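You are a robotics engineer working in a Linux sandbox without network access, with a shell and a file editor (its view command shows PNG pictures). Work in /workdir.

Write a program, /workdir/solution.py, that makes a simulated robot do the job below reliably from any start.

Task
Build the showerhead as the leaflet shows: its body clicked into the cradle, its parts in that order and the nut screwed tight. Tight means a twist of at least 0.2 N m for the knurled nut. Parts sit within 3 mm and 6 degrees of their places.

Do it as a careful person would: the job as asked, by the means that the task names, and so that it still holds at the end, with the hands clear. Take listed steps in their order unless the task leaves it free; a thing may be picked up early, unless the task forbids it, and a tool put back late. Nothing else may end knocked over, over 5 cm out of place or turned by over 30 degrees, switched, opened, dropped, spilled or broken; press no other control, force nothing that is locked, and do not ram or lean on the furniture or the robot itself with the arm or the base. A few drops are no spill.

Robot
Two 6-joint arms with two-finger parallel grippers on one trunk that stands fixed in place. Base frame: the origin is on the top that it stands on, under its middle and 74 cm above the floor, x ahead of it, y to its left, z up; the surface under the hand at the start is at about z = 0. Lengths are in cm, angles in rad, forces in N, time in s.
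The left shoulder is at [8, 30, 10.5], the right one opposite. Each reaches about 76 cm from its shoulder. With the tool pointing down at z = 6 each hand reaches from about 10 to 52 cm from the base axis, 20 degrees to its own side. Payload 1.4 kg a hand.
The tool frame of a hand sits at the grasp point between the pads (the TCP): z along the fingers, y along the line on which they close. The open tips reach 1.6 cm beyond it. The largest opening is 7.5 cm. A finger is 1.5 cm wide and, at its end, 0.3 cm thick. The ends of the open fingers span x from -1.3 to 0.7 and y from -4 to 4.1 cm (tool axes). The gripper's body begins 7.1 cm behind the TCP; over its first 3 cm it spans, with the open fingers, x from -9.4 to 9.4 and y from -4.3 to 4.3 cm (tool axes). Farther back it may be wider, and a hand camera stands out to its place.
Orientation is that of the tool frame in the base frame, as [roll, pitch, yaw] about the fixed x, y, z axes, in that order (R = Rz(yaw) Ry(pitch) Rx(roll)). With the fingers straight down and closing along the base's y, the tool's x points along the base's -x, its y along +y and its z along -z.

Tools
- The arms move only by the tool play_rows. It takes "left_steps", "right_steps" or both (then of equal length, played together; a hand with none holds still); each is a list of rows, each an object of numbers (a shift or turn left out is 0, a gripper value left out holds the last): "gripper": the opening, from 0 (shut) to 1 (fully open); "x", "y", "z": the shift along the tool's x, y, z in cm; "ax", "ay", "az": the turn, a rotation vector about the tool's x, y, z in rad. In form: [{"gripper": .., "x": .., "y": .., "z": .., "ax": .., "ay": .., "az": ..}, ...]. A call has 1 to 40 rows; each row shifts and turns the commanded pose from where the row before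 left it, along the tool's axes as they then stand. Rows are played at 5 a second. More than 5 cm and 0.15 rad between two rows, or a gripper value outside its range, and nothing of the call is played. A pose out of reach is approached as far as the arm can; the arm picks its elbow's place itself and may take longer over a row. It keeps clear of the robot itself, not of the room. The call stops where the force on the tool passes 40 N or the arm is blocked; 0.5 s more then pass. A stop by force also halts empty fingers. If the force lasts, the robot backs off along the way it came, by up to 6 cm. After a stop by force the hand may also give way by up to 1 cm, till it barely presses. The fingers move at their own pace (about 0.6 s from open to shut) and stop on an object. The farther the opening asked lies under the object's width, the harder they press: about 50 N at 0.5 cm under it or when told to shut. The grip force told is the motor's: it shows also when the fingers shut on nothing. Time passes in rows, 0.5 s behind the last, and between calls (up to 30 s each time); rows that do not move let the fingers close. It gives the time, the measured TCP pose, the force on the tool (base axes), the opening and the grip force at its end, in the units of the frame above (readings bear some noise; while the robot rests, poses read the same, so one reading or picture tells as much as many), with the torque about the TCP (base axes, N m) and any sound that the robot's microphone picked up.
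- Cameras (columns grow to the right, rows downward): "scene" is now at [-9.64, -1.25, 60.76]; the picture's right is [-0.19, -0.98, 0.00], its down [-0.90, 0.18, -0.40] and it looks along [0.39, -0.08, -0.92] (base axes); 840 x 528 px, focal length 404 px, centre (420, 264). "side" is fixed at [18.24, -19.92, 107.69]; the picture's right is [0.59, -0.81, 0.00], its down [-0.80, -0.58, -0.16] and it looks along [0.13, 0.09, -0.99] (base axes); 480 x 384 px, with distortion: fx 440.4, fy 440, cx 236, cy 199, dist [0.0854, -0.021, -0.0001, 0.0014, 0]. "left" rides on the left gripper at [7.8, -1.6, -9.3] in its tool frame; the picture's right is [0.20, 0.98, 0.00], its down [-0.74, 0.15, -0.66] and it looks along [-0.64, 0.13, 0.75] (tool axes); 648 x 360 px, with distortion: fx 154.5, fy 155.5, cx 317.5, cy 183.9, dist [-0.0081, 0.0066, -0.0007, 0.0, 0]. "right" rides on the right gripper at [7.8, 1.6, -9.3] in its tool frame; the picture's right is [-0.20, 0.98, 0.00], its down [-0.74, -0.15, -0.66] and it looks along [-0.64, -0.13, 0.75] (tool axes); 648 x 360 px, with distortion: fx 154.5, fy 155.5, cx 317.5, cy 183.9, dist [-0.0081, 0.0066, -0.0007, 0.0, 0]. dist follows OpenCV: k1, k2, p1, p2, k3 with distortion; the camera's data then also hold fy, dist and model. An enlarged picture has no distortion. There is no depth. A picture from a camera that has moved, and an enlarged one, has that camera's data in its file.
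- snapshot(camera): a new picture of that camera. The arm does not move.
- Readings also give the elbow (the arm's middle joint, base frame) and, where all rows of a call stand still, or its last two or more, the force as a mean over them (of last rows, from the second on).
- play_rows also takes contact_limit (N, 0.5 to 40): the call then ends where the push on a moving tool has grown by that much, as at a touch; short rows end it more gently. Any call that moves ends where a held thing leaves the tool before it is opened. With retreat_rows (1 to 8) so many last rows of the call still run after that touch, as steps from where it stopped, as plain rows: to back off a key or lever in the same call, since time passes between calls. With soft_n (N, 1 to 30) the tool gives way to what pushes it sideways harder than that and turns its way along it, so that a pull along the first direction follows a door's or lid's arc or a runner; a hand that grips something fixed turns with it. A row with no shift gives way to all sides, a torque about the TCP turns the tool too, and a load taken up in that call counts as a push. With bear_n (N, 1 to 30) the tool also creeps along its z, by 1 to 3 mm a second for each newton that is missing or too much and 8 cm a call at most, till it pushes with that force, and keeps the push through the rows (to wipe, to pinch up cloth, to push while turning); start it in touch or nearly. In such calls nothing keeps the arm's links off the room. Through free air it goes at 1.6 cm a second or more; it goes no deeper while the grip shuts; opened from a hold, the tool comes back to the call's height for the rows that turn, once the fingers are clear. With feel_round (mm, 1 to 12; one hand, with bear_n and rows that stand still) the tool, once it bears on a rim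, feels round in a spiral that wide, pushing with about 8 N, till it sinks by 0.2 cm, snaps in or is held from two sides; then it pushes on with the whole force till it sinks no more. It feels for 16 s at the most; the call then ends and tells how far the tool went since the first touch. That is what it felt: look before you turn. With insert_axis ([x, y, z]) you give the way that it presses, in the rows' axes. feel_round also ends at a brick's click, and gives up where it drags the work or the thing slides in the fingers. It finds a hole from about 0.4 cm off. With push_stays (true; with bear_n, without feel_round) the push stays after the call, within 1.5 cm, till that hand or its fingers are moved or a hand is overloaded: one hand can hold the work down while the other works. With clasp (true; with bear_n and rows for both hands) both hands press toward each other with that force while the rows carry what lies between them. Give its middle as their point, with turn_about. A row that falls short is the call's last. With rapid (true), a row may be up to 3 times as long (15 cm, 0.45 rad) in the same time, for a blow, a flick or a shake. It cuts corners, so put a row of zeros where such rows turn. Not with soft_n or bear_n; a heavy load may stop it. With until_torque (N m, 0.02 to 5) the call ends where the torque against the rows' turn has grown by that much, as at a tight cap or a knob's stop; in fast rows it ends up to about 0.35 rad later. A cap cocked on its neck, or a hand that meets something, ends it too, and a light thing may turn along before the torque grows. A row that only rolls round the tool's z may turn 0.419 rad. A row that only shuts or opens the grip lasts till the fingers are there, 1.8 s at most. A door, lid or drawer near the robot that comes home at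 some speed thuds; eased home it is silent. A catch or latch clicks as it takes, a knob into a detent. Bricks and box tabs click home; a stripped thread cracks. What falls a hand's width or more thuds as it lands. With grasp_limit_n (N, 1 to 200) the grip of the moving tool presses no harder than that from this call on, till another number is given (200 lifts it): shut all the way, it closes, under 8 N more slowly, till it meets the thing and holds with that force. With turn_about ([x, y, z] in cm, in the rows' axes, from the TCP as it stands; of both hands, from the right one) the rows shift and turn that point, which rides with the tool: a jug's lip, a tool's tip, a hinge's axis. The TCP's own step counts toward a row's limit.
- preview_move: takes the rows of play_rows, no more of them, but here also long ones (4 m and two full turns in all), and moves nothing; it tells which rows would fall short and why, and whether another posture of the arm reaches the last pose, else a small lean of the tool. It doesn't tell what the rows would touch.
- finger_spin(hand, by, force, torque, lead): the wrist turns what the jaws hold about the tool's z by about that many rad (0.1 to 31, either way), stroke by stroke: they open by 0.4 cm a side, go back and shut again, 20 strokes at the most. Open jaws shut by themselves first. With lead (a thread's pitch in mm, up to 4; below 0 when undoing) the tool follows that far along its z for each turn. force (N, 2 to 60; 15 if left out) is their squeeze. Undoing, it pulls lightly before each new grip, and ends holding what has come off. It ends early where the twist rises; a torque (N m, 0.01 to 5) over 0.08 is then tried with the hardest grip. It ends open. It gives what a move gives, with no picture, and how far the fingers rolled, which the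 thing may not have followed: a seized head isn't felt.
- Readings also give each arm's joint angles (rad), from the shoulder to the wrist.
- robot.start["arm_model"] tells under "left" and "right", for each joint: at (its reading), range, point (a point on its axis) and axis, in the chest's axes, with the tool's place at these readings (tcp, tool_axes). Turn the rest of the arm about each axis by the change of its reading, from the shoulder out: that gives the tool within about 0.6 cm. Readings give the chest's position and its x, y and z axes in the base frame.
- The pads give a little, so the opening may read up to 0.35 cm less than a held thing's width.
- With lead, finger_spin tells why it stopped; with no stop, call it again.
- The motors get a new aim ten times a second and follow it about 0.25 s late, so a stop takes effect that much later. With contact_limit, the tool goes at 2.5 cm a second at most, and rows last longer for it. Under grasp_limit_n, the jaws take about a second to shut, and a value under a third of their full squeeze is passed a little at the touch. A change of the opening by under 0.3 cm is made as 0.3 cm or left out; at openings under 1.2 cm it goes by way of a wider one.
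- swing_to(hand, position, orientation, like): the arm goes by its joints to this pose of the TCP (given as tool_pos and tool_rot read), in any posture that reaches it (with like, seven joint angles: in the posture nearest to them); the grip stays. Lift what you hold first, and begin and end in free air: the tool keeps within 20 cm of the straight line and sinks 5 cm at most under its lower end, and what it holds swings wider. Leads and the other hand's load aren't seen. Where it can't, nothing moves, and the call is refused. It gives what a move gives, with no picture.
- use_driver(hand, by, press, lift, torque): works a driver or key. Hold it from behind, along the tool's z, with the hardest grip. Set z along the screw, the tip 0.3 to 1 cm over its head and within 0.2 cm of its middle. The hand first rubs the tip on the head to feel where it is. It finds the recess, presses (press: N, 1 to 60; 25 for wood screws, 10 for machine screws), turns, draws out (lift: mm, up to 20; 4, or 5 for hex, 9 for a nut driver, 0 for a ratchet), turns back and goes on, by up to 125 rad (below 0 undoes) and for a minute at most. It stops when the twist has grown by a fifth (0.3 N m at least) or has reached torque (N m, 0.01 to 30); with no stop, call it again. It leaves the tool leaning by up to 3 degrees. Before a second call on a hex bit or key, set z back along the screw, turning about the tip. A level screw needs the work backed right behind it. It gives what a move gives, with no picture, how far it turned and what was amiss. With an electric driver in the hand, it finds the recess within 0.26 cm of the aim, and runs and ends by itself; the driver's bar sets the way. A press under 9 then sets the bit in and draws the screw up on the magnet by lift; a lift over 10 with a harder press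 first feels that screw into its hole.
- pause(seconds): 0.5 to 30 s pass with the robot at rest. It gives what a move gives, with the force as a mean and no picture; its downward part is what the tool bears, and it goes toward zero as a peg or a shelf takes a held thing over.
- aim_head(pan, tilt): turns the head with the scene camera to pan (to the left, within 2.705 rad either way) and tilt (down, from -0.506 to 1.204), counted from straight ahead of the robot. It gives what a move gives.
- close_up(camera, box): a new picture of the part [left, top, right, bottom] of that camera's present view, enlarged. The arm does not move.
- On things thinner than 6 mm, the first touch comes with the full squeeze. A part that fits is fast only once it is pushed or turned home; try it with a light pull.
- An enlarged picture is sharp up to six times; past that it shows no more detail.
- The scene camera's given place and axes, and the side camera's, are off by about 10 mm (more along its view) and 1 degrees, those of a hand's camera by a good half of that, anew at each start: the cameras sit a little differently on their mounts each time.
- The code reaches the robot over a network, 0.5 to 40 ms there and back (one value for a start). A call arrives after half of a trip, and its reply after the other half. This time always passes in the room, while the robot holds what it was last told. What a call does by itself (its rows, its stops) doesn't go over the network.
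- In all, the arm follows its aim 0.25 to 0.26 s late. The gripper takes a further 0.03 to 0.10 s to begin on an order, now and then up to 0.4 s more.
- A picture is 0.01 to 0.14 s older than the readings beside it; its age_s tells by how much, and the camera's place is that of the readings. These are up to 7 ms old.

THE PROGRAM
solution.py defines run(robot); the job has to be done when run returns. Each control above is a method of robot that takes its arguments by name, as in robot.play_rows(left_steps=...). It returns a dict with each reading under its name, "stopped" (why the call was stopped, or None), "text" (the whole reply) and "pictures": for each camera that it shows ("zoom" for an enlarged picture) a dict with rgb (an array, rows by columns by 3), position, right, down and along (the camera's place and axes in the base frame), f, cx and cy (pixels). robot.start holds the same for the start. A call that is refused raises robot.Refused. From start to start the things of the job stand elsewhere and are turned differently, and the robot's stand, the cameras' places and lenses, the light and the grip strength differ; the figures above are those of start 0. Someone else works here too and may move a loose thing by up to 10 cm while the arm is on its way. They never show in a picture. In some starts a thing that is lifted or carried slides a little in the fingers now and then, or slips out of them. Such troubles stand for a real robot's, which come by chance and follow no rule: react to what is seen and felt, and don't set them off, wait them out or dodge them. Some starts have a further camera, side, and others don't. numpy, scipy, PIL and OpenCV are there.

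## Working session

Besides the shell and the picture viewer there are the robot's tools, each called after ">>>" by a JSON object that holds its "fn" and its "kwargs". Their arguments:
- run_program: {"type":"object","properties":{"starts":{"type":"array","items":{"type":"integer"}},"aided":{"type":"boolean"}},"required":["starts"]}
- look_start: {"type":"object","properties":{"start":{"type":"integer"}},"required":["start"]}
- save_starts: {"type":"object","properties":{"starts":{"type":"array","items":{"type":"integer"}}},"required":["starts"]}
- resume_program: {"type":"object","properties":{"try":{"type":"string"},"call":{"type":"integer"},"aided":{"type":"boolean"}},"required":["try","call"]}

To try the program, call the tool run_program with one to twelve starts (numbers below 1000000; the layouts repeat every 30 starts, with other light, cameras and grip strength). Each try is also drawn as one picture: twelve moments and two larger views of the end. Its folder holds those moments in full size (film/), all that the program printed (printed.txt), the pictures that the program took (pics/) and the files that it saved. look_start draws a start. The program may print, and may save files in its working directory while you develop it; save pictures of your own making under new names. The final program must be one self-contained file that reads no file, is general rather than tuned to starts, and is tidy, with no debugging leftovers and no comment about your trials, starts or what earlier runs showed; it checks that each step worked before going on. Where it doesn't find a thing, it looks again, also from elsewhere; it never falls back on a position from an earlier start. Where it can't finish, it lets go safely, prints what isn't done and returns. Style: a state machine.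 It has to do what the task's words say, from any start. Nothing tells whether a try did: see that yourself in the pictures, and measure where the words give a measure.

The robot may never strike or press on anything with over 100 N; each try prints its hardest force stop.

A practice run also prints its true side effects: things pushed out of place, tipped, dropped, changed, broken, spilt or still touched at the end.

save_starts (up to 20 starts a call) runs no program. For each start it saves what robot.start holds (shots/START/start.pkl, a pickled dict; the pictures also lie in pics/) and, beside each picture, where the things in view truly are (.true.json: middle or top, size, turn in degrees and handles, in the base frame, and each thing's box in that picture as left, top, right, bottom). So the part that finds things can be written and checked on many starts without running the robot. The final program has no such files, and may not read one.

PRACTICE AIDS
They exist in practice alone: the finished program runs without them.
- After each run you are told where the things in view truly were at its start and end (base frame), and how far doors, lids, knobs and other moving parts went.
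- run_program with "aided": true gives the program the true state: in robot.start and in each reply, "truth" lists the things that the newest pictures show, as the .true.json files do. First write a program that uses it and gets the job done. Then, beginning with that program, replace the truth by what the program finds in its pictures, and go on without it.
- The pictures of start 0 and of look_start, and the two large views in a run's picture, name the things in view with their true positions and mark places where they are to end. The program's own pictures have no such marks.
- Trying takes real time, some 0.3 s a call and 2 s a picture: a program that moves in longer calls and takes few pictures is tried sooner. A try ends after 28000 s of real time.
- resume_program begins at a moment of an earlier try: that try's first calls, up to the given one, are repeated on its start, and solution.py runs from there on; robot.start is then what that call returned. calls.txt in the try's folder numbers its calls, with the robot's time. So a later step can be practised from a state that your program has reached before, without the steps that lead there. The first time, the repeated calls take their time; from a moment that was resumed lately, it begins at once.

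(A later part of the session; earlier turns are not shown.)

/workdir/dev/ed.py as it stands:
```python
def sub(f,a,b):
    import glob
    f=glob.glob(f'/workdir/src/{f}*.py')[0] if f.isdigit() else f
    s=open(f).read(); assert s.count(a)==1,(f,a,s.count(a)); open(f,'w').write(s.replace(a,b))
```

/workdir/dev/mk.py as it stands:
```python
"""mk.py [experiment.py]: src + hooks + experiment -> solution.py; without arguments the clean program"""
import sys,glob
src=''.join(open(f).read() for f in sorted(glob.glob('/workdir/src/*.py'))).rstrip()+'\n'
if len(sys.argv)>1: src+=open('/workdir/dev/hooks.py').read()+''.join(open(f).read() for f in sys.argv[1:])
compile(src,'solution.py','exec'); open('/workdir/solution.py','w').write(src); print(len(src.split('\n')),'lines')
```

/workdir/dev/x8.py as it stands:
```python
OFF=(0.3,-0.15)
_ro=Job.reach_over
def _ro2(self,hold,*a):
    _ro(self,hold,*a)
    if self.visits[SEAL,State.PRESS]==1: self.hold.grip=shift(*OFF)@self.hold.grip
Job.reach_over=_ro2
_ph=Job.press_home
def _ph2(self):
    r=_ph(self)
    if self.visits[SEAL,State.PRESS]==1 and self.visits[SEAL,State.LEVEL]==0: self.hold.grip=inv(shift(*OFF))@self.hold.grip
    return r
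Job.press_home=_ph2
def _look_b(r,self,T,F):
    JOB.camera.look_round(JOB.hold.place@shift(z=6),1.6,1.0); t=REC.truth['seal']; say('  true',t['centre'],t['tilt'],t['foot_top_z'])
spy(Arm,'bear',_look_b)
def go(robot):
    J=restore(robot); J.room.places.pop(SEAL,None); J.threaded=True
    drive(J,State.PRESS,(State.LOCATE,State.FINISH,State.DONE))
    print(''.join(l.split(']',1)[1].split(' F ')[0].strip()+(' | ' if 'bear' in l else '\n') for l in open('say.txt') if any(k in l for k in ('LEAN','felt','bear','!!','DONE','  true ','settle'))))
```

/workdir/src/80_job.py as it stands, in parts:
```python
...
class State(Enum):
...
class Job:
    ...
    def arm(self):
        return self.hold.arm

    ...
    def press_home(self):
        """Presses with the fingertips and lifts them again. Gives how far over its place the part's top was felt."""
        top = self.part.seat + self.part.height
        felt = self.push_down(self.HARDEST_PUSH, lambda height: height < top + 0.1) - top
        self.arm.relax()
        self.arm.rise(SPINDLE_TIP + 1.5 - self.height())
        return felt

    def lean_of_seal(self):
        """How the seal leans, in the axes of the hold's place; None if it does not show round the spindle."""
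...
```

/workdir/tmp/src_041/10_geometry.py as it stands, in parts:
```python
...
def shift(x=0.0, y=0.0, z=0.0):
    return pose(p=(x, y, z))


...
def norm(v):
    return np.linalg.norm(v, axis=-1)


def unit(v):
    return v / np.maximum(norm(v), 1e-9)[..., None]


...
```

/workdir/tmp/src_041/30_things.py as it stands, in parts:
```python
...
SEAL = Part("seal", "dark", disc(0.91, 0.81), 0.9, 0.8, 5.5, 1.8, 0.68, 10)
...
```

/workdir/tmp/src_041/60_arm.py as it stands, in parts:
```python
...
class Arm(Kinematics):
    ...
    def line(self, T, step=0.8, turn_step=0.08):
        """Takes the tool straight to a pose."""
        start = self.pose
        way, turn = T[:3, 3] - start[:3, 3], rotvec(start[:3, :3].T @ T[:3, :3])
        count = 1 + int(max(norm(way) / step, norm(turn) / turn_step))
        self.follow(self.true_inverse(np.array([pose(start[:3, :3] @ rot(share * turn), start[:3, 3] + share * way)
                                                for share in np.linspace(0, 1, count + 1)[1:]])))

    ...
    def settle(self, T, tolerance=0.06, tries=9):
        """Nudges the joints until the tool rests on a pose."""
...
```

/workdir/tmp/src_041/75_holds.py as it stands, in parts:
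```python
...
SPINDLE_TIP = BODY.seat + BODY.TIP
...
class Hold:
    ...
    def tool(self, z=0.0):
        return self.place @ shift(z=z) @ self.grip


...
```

>>> {"fn": "resume_program", "kwargs": {"try": "runs/040_start64", "call": 765, "aided": true}}

```text
start 64: the program ran to its end; ended at 874 s after 63 calls; force stops 0; side effects: none; picture: runs/049_start64/film.png
truly, at the start (base frame, cm): mesh strainer middle [12.0, 13.4, 0.4], turned 139.0 degrees; pleated filter middle [16.9, -17.1, 0.5], turned 73.0 degrees; bead cartridge middle [26.1, 5.0, 0.5], turned -160.0 degrees; spray rotor middle [44.2, -8.9, 0.4], turned 15.0 degrees; spindle seal middle [47.6, -28.3, 0.4], turned -81.0 degrees; spray plate middle [45.0, -20.6, 0.8], turned -1.0 degrees; showerhead body middle [34.4, -50.6, 3.5], turned 112.0 degrees; knurled nut middle [34.9, 7.7, 0.7], turned -113.0 degrees; showerhead leaflet middle [65.1, -16.9, 13.3], turned -91.0 degrees
truly, at the end (base frame, cm): mesh strainer middle [31.0, -12.0, 2.3], turned 93.0 degrees; pleated filter middle [31.0, -12.0, 3.2], turned -7.0 degrees; bead cartridge middle [31.0, -12.0, 4.2], turned 177.0 degrees; spray rotor middle [31.0, -12.0, 5.1], turned 15.0 degrees; spindle seal middle [31.0, -12.0, 5.9], turned -10.0 degrees; spray plate middle [45.0, -20.6, 0.8], turned -1.0 degrees; showerhead body middle [31.0, -19.6, 4.7], turned -90.0 degrees; knurled nut middle [34.9, 7.7, 0.7], turned -113.0 degrees; showerhead leaflet middle [65.1, -16.9, 13.3], turned -91.0 degrees
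bear 4 h 6.86 xy [0.09 0.05] | true [31.1, -12.0, 6.4] 18 [5.7, 7.1]
bear 8 h 6.81 xy [0.1  0.05] | true [31.1, -12.0, 6.4] 18 [5.7, 7.1]
bear 12 h 6.76 xy [0.11 0.06] | true [31.1, -12.0, 6.4] 18 [5.7, 7.0]
bear 16 h 6.65 xy [0.09 0.07] | true [31.1, -12.0, 6.3] 19 [5.7, 7.0]
bear 20 h 6.50 xy [-0.02  0.04] | true [31.1, -12.0, 6.3] 19 [5.6, 7.0]
bear 24 h 6.30 xy [-0.09  0.04] | true [31.1, -12.0, 6.2] 19 [5.6, 6.9]
bear 24 h 6.16 xy [-0.11  0.04] | true [31.1, -12.0, 6.2] 19 [5.5, 6.9]
felt 0.02
LEAN [ 11. -12.] [0.63 0.78] true 19 [31.1, -12.0, 6.2]
bear 4 h 6.88 xy [-0.04  0.02] | true [31.0, -12.0, 6.1] 13 [5.4, 6.8]
bear 4 h 6.85 xy [-0.04  0.01] | true [31.0, -12.0, 6.1] 13 [5.4, 6.8]
bear 8 h 6.64 xy [-0.13 -0.  ] | true [31.0, -12.0, 6.0] 1 [5.5, 6.4]
bear 8 h 6.62 xy [-0.14  0.  ] | true [31.0, -12.0, 5.9] 2 [5.5, 6.4]
bear 12 h 6.56 xy [-0.14 -0.01] | true [31.0, -12.0, 5.9] 0 [5.5, 6.3]
bear 16 h 6.51 xy [-0.15 -0.01] | true [31.0, -12.0, 5.9] 0 [5.5, 6.3]
bear 20 h 6.36 xy [-0.32  0.01] | true [31.0, -12.0, 5.9] 0 [5.5, 6.3]
bear 24 h 6.09 xy [-0.37 -0.  ] | true [31.0, -12.0, 5.9] 0 [5.5, 6.3]
felt -0.06
LEAN [-0.  0.] [0.76 0.76] true 0 [31.0, -12.0, 5.9]
DONE seal [ 31.31 -11.97   5.5 ] err [0.31 0.03 0.  ]
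```

```bash
cd /workdir; python dev/rs.py 40 66 rotor; sed -i 's/^OFF=.*/OFF=(0.0,-0.2)/' dev/x8.py; python dev/mk.py dev/x2.py tmp/state.py dev/x8.py
```

```text
try runs/040_start66 call 564
2332 lines
```

>>> {"fn": "resume_program", "kwargs": {"try": "runs/040_start66", "call": 620, "aided": true}}

```text
start 66: the program ran to its end; ended at 719 s after 56 calls; force stops 0; side effects: none; picture: runs/050_start66/film.png
truly, at the start (base frame, cm): mesh strainer middle [38.7, 11.7, 0.4], turned 162.0 degrees; pleated filter middle [40.9, 28.8, 0.5], turned 157.0 degrees; bead cartridge middle [16.9, 3.6, 0.5], turned 81.0 degrees; spray rotor middle [18.0, 21.3, 0.4], turned -111.0 degrees; spindle seal middle [33.2, 25.1, 0.4], turned 57.0 degrees; spray plate middle [45.4, 0.4, 0.8], turned 16.0 degrees; showerhead body middle [42.3, -29.9, 3.5], turned 83.0 degrees; knurled nut middle [16.0, -20.7, 0.7], turned -134.0 degrees; showerhead leaflet middle [64.3, -12.1, 13.3], turned -88.0 degrees
truly, at the end (base frame, cm): mesh strainer middle [31.0, 3.0, 2.3], turned 106.0 degrees; pleated filter middle [31.0, 3.0, 3.2], turned 112.0 degrees; bead cartridge middle [31.0, 3.0, 4.2], turned 103.0 degrees; spray rotor middle [31.0, 3.0, 5.1], turned -79.0 degrees; spindle seal middle [31.1, 3.0, 5.9], turned 27.0 degrees; spray plate middle [45.4, 0.4, 0.8], turned 16.0 degrees; showerhead body middle [30.9, -4.6, 4.7], turned -90.0 degrees; knurled nut middle [16.0, -20.7, 0.7], turned -134.0 degrees; showerhead leaflet middle [64.3, -12.1, 13.3], turned -88.0 degrees
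bear 4 h 6.60 xy [ 0.16 -0.04] | true [31.1, 3.0, 6.4] 18 [5.6, 7.1]
bear 8 h 6.56 xy [ 0.16 -0.06] | true [31.1, 3.0, 6.4] 18 [5.6, 7.1]
bear 12 h 6.50 xy [ 0.15 -0.06] | true [31.1, 3.0, 6.4] 18 [5.6, 7.1]
bear 16 h 6.45 xy [ 0.13 -0.08] | true [31.1, 3.0, 6.3] 18 [5.6, 7.1]
bear 20 h 6.24 xy [ 0.03 -0.07] | true [31.1, 3.0, 6.3] 19 [5.5, 7.0]
bear 24 h 6.08 xy [-0.02 -0.12] | true [31.1, 3.0, 6.2] 19 [5.5, 7.0]
felt -0.03
LEAN [10. 11.] [0.68 0.8 ] true 19 [31.1, 3.0, 6.2]
settle left [ 0.06 -0.09  0.02] 0.015
bear 4 h 6.61 xy [-0.09 -0.07] | true [31.1, 3.0, 6.1] 10 [5.5, 6.7]
bear 4 h 6.57 xy [-0.09 -0.06] | true [31.1, 3.0, 6.1] 9 [5.5, 6.7]
bear 8 h 6.40 xy [-0.17 -0.06] | true [31.1, 3.0, 6.0] 3 [5.5, 6.4]
bear 8 h 6.38 xy [-0.17 -0.06] | true [31.1, 3.0, 6.0] 3 [5.5, 6.4]
bear 12 h 6.31 xy [-0.18 -0.08] | true [31.1, 3.0, 5.9] 2 [5.5, 6.4]
felt 0.08
LEAN [-2.  0.] [0.76 0.74] true 2 [31.1, 3.0, 5.9]
DONE seal [31.21  2.94  5.5 ] err [ 0.11 -0.06  0.  ] tilt 2
```

```bash
cd /workdir; sed -i 's/^OFF=.*/OFF=(-0.85,0.15)/' dev/x8.py; python dev/mk.py dev/x2.py tmp/state.py dev/x8.py
```

```text
2332 lines
```

>>> {"fn": "resume_program", "kwargs": {"try": "runs/040_start66", "call": 620, "aided": true}}

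```text
start 66: the program ran to its end; ended at 723 s after 59 calls; force stops 0; side effects: none; picture: runs/051_start66/film.png
truly, at the start (base frame, cm): mesh strainer middle [38.7, 11.7, 0.4], turned 162.0 degrees; pleated filter middle [40.9, 28.8, 0.5], turned 157.0 degrees; bead cartridge middle [16.9, 3.6, 0.5], turned 81.0 degrees; spray rotor middle [18.0, 21.3, 0.4], turned -111.0 degrees; spindle seal middle [33.2, 25.1, 0.4], turned 57.0 degrees; spray plate middle [45.4, 0.4, 0.8], turned 16.0 degrees; showerhead body middle [42.3, -29.9, 3.5], turned 83.0 degrees; knurled nut middle [16.0, -20.7, 0.7], turned -134.0 degrees; showerhead leaflet middle [64.3, -12.1, 13.3], turned -88.0 degrees
truly, at the end (base frame, cm): mesh strainer middle [31.0, 3.0, 2.3], turned 106.0 degrees; pleated filter middle [31.0, 3.0, 3.2], turned 112.0 degrees; bead cartridge middle [31.0, 3.0, 4.2], turned 103.0 degrees; spray rotor middle [31.0, 3.0, 5.1], turned -79.0 degrees; spindle seal middle [31.0, 3.0, 5.9], turned 27.0 degrees; spray plate middle [45.4, 0.4, 0.8], turned 16.0 degrees; showerhead body middle [30.9, -4.6, 4.7], turned -90.0 degrees; knurled nut middle [16.0, -20.7, 0.7], turned -134.0 degrees; showerhead leaflet middle [64.3, -12.1, 13.3], turned -88.0 degrees
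bear 4 h 6.92 xy [0.02 0.01] | true [31.0, 3.1, 6.5] 9 [5.9, 7.1]
bear 8 h 6.86 xy [0.02 0.  ] | true [31.0, 3.1, 6.5] 9 [5.9, 7.0]
bear 12 h 6.46 xy [ 0.01 -0.03] | true [31.0, 3.1, 6.1] 9 [5.5, 6.6]
bear 12 h 6.40 xy [ 0.02 -0.04] | true [31.0, 3.1, 6.0] 9 [5.5, 6.6]
bear 16 h 6.34 xy [ 0.02 -0.04] | true [31.0, 3.1, 6.0] 8 [5.5, 6.6]
bear 20 h 6.15 xy [-0.12 -0.04] | true [31.0, 3.1, 6.0] 6 [5.5, 6.5]
felt -0.01
LEAN [-6. -0.] [0.68 0.68] true 6 [31.0, 3.1, 6.0]
settle left [-0.1   0.13 -0.12] 0.016
bear 4 h 6.54 xy [-0.2   0.02] | true [31.0, 3.1, 6.0] 6 [5.5, 6.5]
bear 4 h 6.49 xy [-0.16  0.01] | true [31.0, 3.0, 6.0] 4 [5.5, 6.4]
bear 8 h 6.39 xy [-0.14 -0.  ] | true [31.0, 3.0, 5.9] 1 [5.5, 6.3]
bear 12 h 6.29 xy [-0.16 -0.03] | true [31.0, 3.0, 5.9] 1 [5.5, 6.3]
felt 0.09
LEAN [-2. -0.] [0.76 0.76] true 0 [31.0, 3.0, 5.9]
DONE seal [31.21  2.94  5.5 ] err [ 0.21 -0.06  0.  ]
```

```bash
cd /workdir; python dev/rs.py 39 86 rotor; sed -i 's/^OFF=.*/OFF=(0.0,0.0)/' dev/x8.py; python dev/mk.py dev/x2.py tmp/state.py dev/x8.py
```

```text
try runs/039_start86 call 673
2332 lines
```

>>> {"fn": "resume_program", "kwargs": {"try": "runs/039_start86", "call": 733, "aided": true}}

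```text
start 86: the program ran to its end; ended at 874 s after 112 calls; force stops 0; side effects: none; picture: runs/052_start86/film.png
truly, at the start (base frame, cm): mesh strainer middle [22.6, -25.0, 0.4], turned -113.0 degrees; pleated filter middle [53.6, -26.4, 0.5], turned -72.0 degrees; bead cartridge middle [13.0, -2.4, 0.5], turned 3.0 degrees; spray rotor middle [23.2, -5.0, 0.4], turned -40.0 degrees; spindle seal middle [40.4, 11.6, 0.4], turned 96.0 degrees; spray plate middle [52.4, 6.0, 0.8], turned -141.0 degrees; showerhead body middle [75.2, -3.9, 3.5], turned 119.0 degrees; knurled nut middle [39.5, -23.2, 0.7], turned 135.0 degrees; showerhead leaflet middle [55.9, 24.6, 13.3], turned -1.0 degrees
truly, at the end (base frame, cm): mesh strainer middle [41.9, -9.0, 2.3], turned -57.0 degrees; pleated filter middle [41.9, -9.0, 3.2], turned -39.0 degrees; bead cartridge middle [41.9, -9.0, 4.2], turned -9.0 degrees; spray rotor middle [41.9, -9.0, 5.1], turned -62.0 degrees; spindle seal middle [42.0, -9.0, 6.0], turned 78.0 degrees; spray plate middle [52.4, 6.0, 0.8], turned -141.0 degrees; showerhead body middle [49.6, -9.0, 4.7], turned 0.0 degrees; knurled nut middle [39.5, -23.2, 0.7], turned 135.0 degrees; showerhead leaflet middle [55.9, 24.6, 13.3], turned -1.0 degrees
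bear 4 h 6.78 xy [-0.35  0.05] | true [41.9, -9.1, 6.3] 12 [5.7, 7.0]
bear 8 h 6.72 xy [-0.38  0.05] | true [41.9, -9.1, 6.3] 12 [5.7, 7.0]
bear 12 h 6.63 xy [-0.44  0.05] | true [41.9, -9.1, 6.3] 14 [5.6, 7.0]
bear 16 h 6.40 xy [-0.43  0.05] | true [41.9, -9.0, 6.1] 15 [5.4, 6.9]
bear 16 h 6.23 xy [-0.3   0.01] | true [42.0, -9.0, 6.0] 10 [5.5, 6.6]
felt 0.03
LEAN [-6. -7.] [0.77 0.82] true 10 [42.0, -9.0, 6.1]
bear 4 h 6.66 xy [-0.42  0.05] | true [42.0, -9.0, 6.1] 10 [5.5, 6.6]
bear 4 h 6.52 xy [-0.42  0.07] | true [42.0, -9.0, 6.0] 7 [5.5, 6.6]
bear 8 h 6.39 xy [-0.47  0.07] | true [42.0, -9.0, 6.0] 6 [5.5, 6.5]
bear 12 h 6.28 xy [-0.46  0.07] | true [42.0, -9.0, 6.0] 6 [5.5, 6.5]
felt 0.06
LEAN [-7.  0.] [0.79 0.82] true 6 [42.0, -9.0, 6.0]
bear 4 h 6.51 xy [-0.49  0.01] | true [42.0, -9.0, 6.0] 6 [5.5, 6.5]
bear 4 h 6.46 xy [-0.5   0.02] | true [42.0, -9.0, 6.0] 6 [5.5, 6.5]
bear 8 h 6.41 xy [-0.52 -0.01] | true [42.0, -9.0, 6.0] 6 [5.5, 6.5]
bear 12 h 6.26 xy [-0.57 -0.  ] | true [42.0, -9.0, 6.0] 6 [5.5, 6.5]
felt 0.03
LEAN [-6.  0.] [0.78 0.78] true 6 [42.0, -9.0, 6.0]
bear 4 h 6.51 xy [-0.67  0.01] | true [42.0, -9.0, 6.0] 6 [5.5, 6.5]
bear 4 h 6.43 xy [-0.68  0.02] | true [42.0, -9.0, 6.0] 6 [5.5, 6.5]
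bear 8 h 6.35 xy [-0.72  0.02] | true [42.0, -9.0, 6.0] 6 [5.5, 6.5]
felt 0.09
LEAN [-6.  0.] [0.78 0.78] true 6 [42.0, -9.0, 6.0]
settle left [-0.03 -0.04 -0.06] 0.011
bear 4 h 6.52 xy [-0.48  0.02] | true [42.0, -9.0, 6.0] 6 [5.5, 6.5]
bear 4 h 6.44 xy [-0.5   0.02] | true [42.0, -9.0, 6.0] 6 [5.5, 6.5]
bear 8 h 6.34 xy [-0.51  0.  ] | true [42.0, -9.0, 6.0] 6 [5.5, 6.5]
felt 0.09
LEAN [-7.  0.] [0.79 0.77] true 5 [42.0, -9.0, 6.0]
DONE seal [42.53 -9.11  5.5 ] err [ 0.53 -0.11  0.  ] tilt 5
```

```bash
cd /workdir; python - <<'E'
import sys; sys.path.insert(0,'dev')
from ed import sub
sub('80','''        hold, arm, centred = self.hold, self.arm, self.hold.grip
        arm.settle(hold.tool(SPINDLE_TIP + 0.7), 0.1)
        arm.line(hold.tool(SPINDLE_TIP - 0.6), 0.4)
        hold.grip = shift(*unit(lean) * (-0.25, 0.25)) @ centred  # one fingertip is now over the raised side
        arm.settle(hold.tool(SPINDLE_TIP - 1.0), tries=5)
        self.press_home()
        hold.grip = centred
        return State.LEVEL
''','''        hold, arm, (along, across) = self.hold, self.arm, 0.25 * unit(lean)
        astride = hold.grip = shift(x=-along) @ hold.grip  # nearer to the raised side with each press
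        arm.settle(hold.tool(SPINDLE_TIP + 0.7), 0.1)
        arm.line(hold.tool(SPINDLE_TIP - 0.6), 0.4)
        hold.grip = shift(y=across) @ astride  # the fingertip on that side goes close to the spindle
        arm.settle(hold.tool(SEAL.seat + SEAL.height + 0.3 + 2 * norm(lean)), tries=5)
        self.press_home()
        hold.grip = astride
        return State.LEVEL
''')
E
grep -n "def on_level" -A22 src/80_job.py; python dev/mk.py dev/x2.py tmp/state.py dev/x8.py
```

```text
393:    def on_level(self):
394-        """The seal feels much the same if it sits cocked, or lies beside the spindle."""
395-        lean = self.lean_of_seal()
396-        if lean is None:
397-            self.threaded = self.visits[SEAL, State.PRESS] < 3  # it is looked at again before it counts as lost
398-            raise Setback("it does not show round the spindle")
399-        if norm(lean) < 0.1 or self.visits[SEAL, State.LEVEL] > 4:  # the plate cannot go home without flattening it
400-            return self.next_part()
401-        hold, arm, (along, across) = self.hold, self.arm, 0.25 * unit(lean)
402-        astride = hold.grip = shift(x=-along) @ hold.grip  # nearer to the raised side with each press
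403-        arm.settle(hold.tool(SPINDLE_TIP + 0.7), 0.1)
404-        arm.line(hold.tool(SPINDLE_TIP - 0.6), 0.4)
405-        hold.grip = shift(y=across) @ astride  # the fingertip on that side goes close to the spindle
406-        arm.settle(hold.tool(SEAL.seat + SEAL.height + 0.3 + 2 * norm(lean)), tries=5)
407-        self.press_home()
408-        hold.grip = astride
409-        return State.LEVEL
410-
411-    def on_start_nut(self):
412-        hold, arm, over = self.hold, self.arm, SPINDLE_TIP + 0.45
413-        if not self.line_up(SPINDLE_TIP + 1.8, over):
414-            return State.SET_DOWN
415-        centred = hold.place
2333 lines
```

>>> {"fn": "resume_program", "kwargs": {"try": "runs/039_start86", "call": 733, "aided": true}}

```text
start 86: the program ran to its end; ended at 785 s after 34 calls; force stops 0; side effects: none; picture: runs/053_start86/film.png
truly, at the start (base frame, cm): mesh strainer middle [22.6, -25.0, 0.4], turned -113.0 degrees; pleated filter middle [53.6, -26.4, 0.5], turned -72.0 degrees; bead cartridge middle [13.0, -2.4, 0.5], turned 3.0 degrees; spray rotor middle [23.2, -5.0, 0.4], turned -40.0 degrees; spindle seal middle [40.4, 11.6, 0.4], turned 96.0 degrees; spray plate middle [52.4, 6.0, 0.8], turned -141.0 degrees; showerhead body middle [75.2, -3.9, 3.5], turned 119.0 degrees; knurled nut middle [39.5, -23.2, 0.7], turned 135.0 degrees; showerhead leaflet middle [55.9, 24.6, 13.3], turned -1.0 degrees
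truly, at the end (base frame, cm): mesh strainer middle [41.9, -9.0, 2.3], turned -57.0 degrees; pleated filter middle [41.9, -9.0, 3.2], turned -39.0 degrees; bead cartridge middle [42.0, -9.0, 4.2], turned -9.0 degrees; spray rotor middle [41.9, -9.0, 5.1], turned -62.0 degrees; spindle seal middle [42.0, -9.0, 5.9], turned 78.0 degrees; spray plate middle [52.4, 6.0, 0.8], turned -141.0 degrees; showerhead body middle [49.6, -9.0, 4.7], turned 0.0 degrees; knurled nut middle [39.5, -23.2, 0.7], turned 135.0 degrees; showerhead leaflet middle [55.9, 24.6, 13.3], turned -1.0 degrees
settle left [-0.06  0.04 -0.03] 0.021
bear 4 h 6.93 xy [-0.11  0.02] | true [41.9, -9.1, 6.5] 4 [6.0, 7.0]
bear 8 h 6.82 xy [-0.14  0.02] | true [41.9, -9.1, 6.5] 6 [5.9, 7.0]
bear 12 h 6.65 xy [-0.18 -0.01] | true [41.9, -9.1, 6.3] 12 [5.6, 7.0]
bear 12 h 6.60 xy [-0.17 -0.01] | true [41.9, -9.1, 6.2] 12 [5.6, 6.9]
bear 16 h 6.46 xy [-0.2  -0.01] | true [41.9, -9.0, 6.2] 15 [5.5, 6.9]
bear 20 h 6.05 xy [-0.22  0.01] | true [42.0, -9.0, 5.9] 0 [5.5, 6.3]
felt -0.12
LEAN [ 0. -0.] [0.79 0.81] true 0 [42.0, -9.0, 5.9]
DONE seal [42.53 -9.11  5.5 ] err [ 0.53 -0.11  0.  ]
```

```bash
cd /workdir; sed -i 's/^OFF=.*/OFF=(-0.4,0.0)/' dev/x8.py; python dev/mk.py dev/x2.py tmp/state.py dev/x8.py
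```

```text
2333 lines
```

>>> {"fn": "resume_program", "kwargs": {"try": "runs/039_start86", "call": 733, "aided": true}}

```text
start 86: the program ran to its end; ended at 817 s after 62 calls; force stops 0; side effects: none; picture: runs/054_start86/film.png
truly, at the start (base frame, cm): mesh strainer middle [22.6, -25.0, 0.4], turned -113.0 degrees; pleated filter middle [53.6, -26.4, 0.5], turned -72.0 degrees; bead cartridge middle [13.0, -2.4, 0.5], turned 3.0 degrees; spray rotor middle [23.2, -5.0, 0.4], turned -40.0 degrees; spindle seal middle [40.4, 11.6, 0.4], turned 96.0 degrees; spray plate middle [52.4, 6.0, 0.8], turned -141.0 degrees; showerhead body middle [75.2, -3.9, 3.5], turned 119.0 degrees; knurled nut middle [39.5, -23.2, 0.7], turned 135.0 degrees; showerhead leaflet middle [55.9, 24.6, 13.3], turned -1.0 degrees
truly, at the end (base frame, cm): mesh strainer middle [41.9, -9.0, 2.3], turned -57.0 degrees; pleated filter middle [41.9, -9.0, 3.2], turned -39.0 degrees; bead cartridge middle [41.9, -9.0, 4.2], turned -9.0 degrees; spray rotor middle [41.9, -9.0, 5.1], turned -62.0 degrees; spindle seal middle [42.0, -9.0, 5.9], turned 78.0 degrees; spray plate middle [52.4, 6.0, 0.8], turned -141.0 degrees; showerhead body middle [49.6, -9.0, 4.7], turned 0.0 degrees; knurled nut middle [39.5, -23.2, 0.7], turned 135.0 degrees; showerhead leaflet middle [55.9, 24.6, 13.3], turned -1.0 degrees
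bear 4 h 6.69 xy [-0.29 -0.03] | true [41.9, -9.1, 6.4] 15 [5.7, 7.1]
bear 8 h 6.60 xy [-0.31 -0.03] | true [42.0, -9.1, 6.4] 16 [5.6, 7.1]
bear 12 h 6.53 xy [-0.35 -0.03] | true [42.0, -9.1, 6.3] 17 [5.6, 7.1]
bear 16 h 6.31 xy [-0.38 -0.01] | true [42.0, -9.1, 6.1] 17 [5.4, 6.9]
bear 16 h 6.30 xy [-0.37  0.  ] | true [42.0, -9.1, 6.1] 17 [5.4, 6.9]
bear 20 h 6.14 xy [-0.47  0.  ] | true [42.0, -9.1, 6.1] 16 [5.4, 6.9]
felt -0.03
LEAN [-15.  -1.] [0.66 0.71] true 16 [42.0, -9.1, 6.1]
settle left [-0.19 -0.16  0.05] 0.008
bear 4 h 6.63 xy [-0.49 -0.  ] | true [42.0, -9.1, 6.1] 16 [5.4, 6.9]
bear 4 h 6.60 xy [-0.49 -0.  ] | true [42.0, -9.1, 6.1] 16 [5.4, 6.9]
bear 8 h 6.55 xy [-0.49 -0.02] | true [42.0, -9.1, 6.1] 16 [5.4, 6.9]
bear 12 h 6.43 xy [-0.51 -0.01] | true [42.0, -9.1, 6.1] 14 [5.4, 6.8]
bear 16 h 6.19 xy [-0.41 -0.02] | true [42.0, -9.0, 5.9] 0 [5.5, 6.3]
felt -0.01
LEAN [0. 1.] [0.79 0.79] true 0 [42.0, -9.0, 5.9]
DONE seal [42.53 -9.11  5.5 ] err [ 0.53 -0.11  0.  ]
```

```bash
cd /workdir; sed -i 's/^OFF=.*/OFF=(0.5,0.12)/' dev/x8.py; python dev/mk.py dev/x2.py tmp/state.py dev/x8.py
```

```text
2333 lines
```

>>> {"fn": "resume_program", "kwargs": {"try": "runs/039_start86", "call": 733, "aided": true}}

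```text
start 86: the program ran to its end; ended at 796 s after 39 calls; force stops 0; side effects: none; picture: runs/055_start86/film.png
truly, at the start (base frame, cm): mesh strainer middle [22.6, -25.0, 0.4], turned -113.0 degrees; pleated filter middle [53.6, -26.4, 0.5], turned -72.0 degrees; bead cartridge middle [13.0, -2.4, 0.5], turned 3.0 degrees; spray rotor middle [23.2, -5.0, 0.4], turned -40.0 degrees; spindle seal middle [40.4, 11.6, 0.4], turned 96.0 degrees; spray plate middle [52.4, 6.0, 0.8], turned -141.0 degrees; showerhead body middle [75.2, -3.9, 3.5], turned 119.0 degrees; knurled nut middle [39.5, -23.2, 0.7], turned 135.0 degrees; showerhead leaflet middle [55.9, 24.6, 13.3], turned -1.0 degrees
truly, at the end (base frame, cm): bead cartridge middle [42.0, -9.0, 4.2], turned -9.0 degrees; spray rotor middle [42.0, -9.0, 5.1], turned -62.0 degrees; spindle seal middle [42.0, -9.1, 6.4], turned 73.0 degrees; spray plate middle [52.4, 6.0, 0.8], turned -141.0 degrees; showerhead body middle [49.6, -9.0, 4.7], turned 0.0 degrees; knurled nut middle [39.5, -23.2, 0.7], turned 135.0 degrees; showerhead leaflet middle [55.9, 24.6, 13.3], turned -1.0 degrees
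settle left [-0.11 -0.06 -0.19] 0.017
bear 4 h 6.90 xy [-0.1   0.01] | true [41.9, -9.1, 6.5] 3 [6.0, 6.9]
bear 8 h 6.77 xy [-0.04 -0.06] | true [42.0, -9.1, 6.5] 8 [5.9, 7.1]
bear 12 h 5.48 xy [ 0.16 -0.26] | true [42.0, -9.1, 6.4] 17 [5.7, 7.1]
felt -0.79
!! SETBACK its top is -0.8 cm off its place
```

```bash
cd /workdir; python - <<'E'
import sys; sys.path.insert(0,'dev')
from ed import sub
sub('80','''        self.threaded = felt > -0.4
        if not self.threaded or felt > 0.3:
''','''        self.threaded = felt > -0.4 or self.part is SEAL and self.lean_of_seal() is not None  # fingers can slip off it
        if not -0.4 < felt < 0.3:
''')
E
sed -i 's/^OFF=.*/OFF=(0.65,0.12)/' dev/x8.py; python dev/mk.py dev/x2.py tmp/state.py dev/x8.py
```

```text
2333 lines
```

>>> {"fn": "resume_program", "kwargs": {"try": "runs/039_start86", "call": 733, "aided": true}}

```text
start 86: the program ran to its end; ended at 812 s after 59 calls; force stops 0; side effects: none; picture: runs/056_start86/film.png
truly, at the start (base frame, cm): mesh strainer middle [22.6, -25.0, 0.4], turned -113.0 degrees; pleated filter middle [53.6, -26.4, 0.5], turned -72.0 degrees; bead cartridge middle [13.0, -2.4, 0.5], turned 3.0 degrees; spray rotor middle [23.2, -5.0, 0.4], turned -40.0 degrees; spindle seal middle [40.4, 11.6, 0.4], turned 96.0 degrees; spray plate middle [52.4, 6.0, 0.8], turned -141.0 degrees; showerhead body middle [75.2, -3.9, 3.5], turned 119.0 degrees; knurled nut middle [39.5, -23.2, 0.7], turned 135.0 degrees; showerhead leaflet middle [55.9, 24.6, 13.3], turned -1.0 degrees
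truly, at the end (base frame, cm): mesh strainer middle [41.9, -9.0, 2.3], turned -57.0 degrees; pleated filter middle [41.9, -9.0, 3.2], turned -39.0 degrees; bead cartridge middle [41.9, -9.0, 4.2], turned -9.0 degrees; spray rotor middle [41.9, -9.0, 5.1], turned -62.0 degrees; spindle seal middle [42.0, -9.0, 5.9], turned 78.0 degrees; spray plate middle [52.4, 6.0, 0.8], turned -141.0 degrees; showerhead body middle [49.6, -9.0, 4.7], turned 0.0 degrees; knurled nut middle [39.5, -23.2, 0.7], turned 135.0 degrees; showerhead leaflet middle [55.9, 24.6, 13.3], turned -1.0 degrees
bear 4 h 5.78 xy [ 0.12 -0.12] | true [41.9, -9.1, 6.5] 4 [6.0, 7.0]
felt -0.54
LEAN [-6. -1.] [0.7  0.81] true 4 [41.9, -9.1, 6.5]
!! SETBACK its top is -0.5 cm off its place
bear 4 h 6.97 xy [-0.13 -0.03] | true [41.9, -9.1, 6.5] 4 [6.0, 7.0]
bear 8 h 6.88 xy [-0.18 -0.06] | true [41.9, -9.1, 6.5] 6 [5.9, 7.0]
bear 12 h 6.65 xy [-0.21 -0.04] | true [41.9, -9.0, 6.3] 13 [5.6, 6.9]
bear 12 h 6.62 xy [-0.21 -0.04] | true [41.9, -9.0, 6.3] 13 [5.6, 6.9]
bear 16 h 6.45 xy [-0.23 -0.05] | true [41.9, -9.0, 6.1] 15 [5.4, 6.8]
bear 20 h 5.99 xy [-0.28 -0.08] | true [42.0, -9.0, 5.9] 0 [5.5, 6.3]
felt -0.19
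LEAN [ 1. -0.] [0.78 0.78] true 0 [42.0, -9.0, 5.9]
DONE seal [42.53 -9.11  5.5 ] err [ 0.53 -0.11  0.  ]
```

```bash
cd /workdir; sed -i 's/^OFF=.*/OFF=(1.3,0.0)/' dev/x8.py; python dev/mk.py dev/x2.py tmp/state.py dev/x8.py
```

```text
2333 lines
```

>>> {"fn": "resume_program", "kwargs": {"try": "runs/039_start86", "call": 733, "aided": true}}

```text
start 86: the program ran to its end; ended at 814 s after 61 calls; force stops 0; side effects: none; picture: runs/057_start86/film.png
truly, at the start (base frame, cm): mesh strainer middle [22.6, -25.0, 0.4], turned -113.0 degrees; pleated filter middle [53.6, -26.4, 0.5], turned -72.0 degrees; bead cartridge middle [13.0, -2.4, 0.5], turned 3.0 degrees; spray rotor middle [23.2, -5.0, 0.4], turned -40.0 degrees; spindle seal middle [40.4, 11.6, 0.4], turned 96.0 degrees; spray plate middle [52.4, 6.0, 0.8], turned -141.0 degrees; showerhead body middle [75.2, -3.9, 3.5], turned 119.0 degrees; knurled nut middle [39.5, -23.2, 0.7], turned 135.0 degrees; showerhead leaflet middle [55.9, 24.6, 13.3], turned -1.0 degrees
truly, at the end (base frame, cm): mesh strainer middle [41.9, -9.0, 2.3], turned -57.0 degrees; pleated filter middle [41.9, -9.0, 3.2], turned -39.0 degrees; bead cartridge middle [41.9, -9.0, 4.2], turned -9.0 degrees; spray rotor middle [41.9, -9.0, 5.1], turned -62.0 degrees; spindle seal middle [42.0, -9.0, 5.9], turned 78.0 degrees; spray plate middle [52.4, 6.0, 0.8], turned -141.0 degrees; showerhead body middle [49.6, -9.0, 4.7], turned 0.0 degrees; knurled nut middle [39.5, -23.2, 0.7], turned 135.0 degrees; showerhead leaflet middle [55.9, 24.6, 13.3], turned -1.0 degrees
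settle left [-0.08 -0.01 -0.12] 0.004
bear 4 h 5.57 xy [-0.36  0.  ] | true [41.9, -9.1, 6.5] 4 [6.0, 7.0]
felt -0.72
LEAN [-4. -0.] [0.71 0.8 ] true 4 [41.9, -9.1, 6.5]
!! SETBACK its top is -0.7 cm off its place
bear 4 h 6.95 xy [-0.15 -0.09] | true [41.9, -9.1, 6.5] 4 [6.0, 7.0]
bear 8 h 6.84 xy [-0.19 -0.09] | true [41.9, -9.1, 6.5] 6 [5.9, 7.0]
bear 12 h 6.63 xy [-0.22 -0.08] | true [41.9, -9.0, 6.3] 13 [5.6, 6.9]
bear 12 h 6.60 xy [-0.22 -0.07] | true [41.9, -9.0, 6.3] 13 [5.6, 6.9]
bear 16 h 6.44 xy [-0.24 -0.07] | true [41.9, -9.0, 6.1] 15 [5.4, 6.8]
bear 20 h 6.07 xy [-0.27 -0.  ] | true [42.0, -9.0, 5.9] 0 [5.5, 6.3]
felt -0.10
LEAN [ 0. -0.] [0.81 0.81] true 0 [42.0, -9.0, 5.9]
DONE seal [42.53 -9.11  5.5 ] err [ 0.53 -0.11  0.  ]
```

```bash
cd /workdir; python dev/mk.py; diff tmp/solution_final_041.py solution.py; awk 'length>120' solution.py | wc -l; grep -nE "open\(|pickle|truth|say\(|aided" solution.py; python -m pyflakes solution.py 2>&1 | head; cp -r src tmp/src_058; cp solution.py tmp/solution_058.py; md5sum solution.py
```

```text
2173 lines
1675a1676
>     LEVEL = auto()  # look at the seal, and press it flat if it sits cocked
1859,1860c1860,1869
<     def seal_rings_spindle(self):
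<         """Whether the seal shows in its place; if it lay beside the spindle, it would feel the same."""
---
>     def press_home(self):
>         """Presses with the fingertips and lifts them again. Gives how far over its place the part's top was felt."""
>         top = self.part.seat + self.part.height
>         felt = self.push_down(self.HARDEST_PUSH, lambda height: height < top + 0.1) - top
>         self.arm.relax()
>         self.arm.rise(SPINDLE_TIP + 1.5 - self.height())
>         return felt
> 
>     def lean_of_seal(self):
>         """How the seal leans, in the axes of the hold's place; None if it does not show round the spindle."""
1863c1872,1875
<         return view.fit(SEAL, place, (0.15, 0.15, 0.1, 0, 0, 0), 0.4).share > 0.25
---
>         if view.fit(SEAL, place, (0.15, 0.15, 0.1, 0, 0, 0), 0.4).share < 0.25:
>             return None
>         fit = view.fit(SEAL, place, (0.15, 0.15, 0.15, 0.2, 0.2, 0), 0.5, place @ shift(z=SEAL.height / 2))
>         return (inv(place) @ fit.pose)[:2, 2]
2036,2040c2048,2050
<         felt = self.push_down(self.HARDEST_PUSH, lambda height: height < top + 0.1) - top
<         arm.relax()
<         arm.rise(SPINDLE_TIP + 1.5 - self.height())
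<         self.threaded = felt > -0.4
<         if not self.threaded or felt > 0.3:
---
>         felt = self.press_home()
>         self.threaded = felt > -0.4 or self.part is SEAL and self.lean_of_seal() is not None  # fingers can slip off it
>         if not -0.4 < felt < 0.3:
2042c2052,2057
<         if self.part is SEAL and not self.seal_rings_spindle():
---
>         return State.LEVEL if self.part is SEAL else self.next_part()
> 
>     def on_level(self):
>         """The seal feels much the same if it sits cocked, or lies beside the spindle."""
>         lean = self.lean_of_seal()
>         if lean is None:
2045c2060,2070
<         return self.next_part()
---
>         if norm(lean) < 0.1 or self.visits[SEAL, State.LEVEL] > 4:  # the plate cannot go home without flattening it
>             return self.next_part()
>         hold, arm, (along, across) = self.hold, self.arm, 0.25 * unit(lean)
>         astride = hold.grip = shift(x=-along) @ hold.grip  # nearer to the raised side with each press
>         arm.settle(hold.tool(SPINDLE_TIP + 0.7), 0.1)
>         arm.line(hold.tool(SPINDLE_TIP - 0.6), 0.4)
>         hold.grip = shift(y=across) @ astride  # the fingertip on that side goes close to the spindle
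>         arm.settle(hold.tool(SEAL.seat + SEAL.height + 0.3 + 2 * norm(lean)), tries=5)
>         self.press_home()
>         hold.grip = astride
>         return State.LEVEL
0
python3.13: No module named pyflakes
c37089fbfd8aedf954ee831d330cdfb7  solution.py
```

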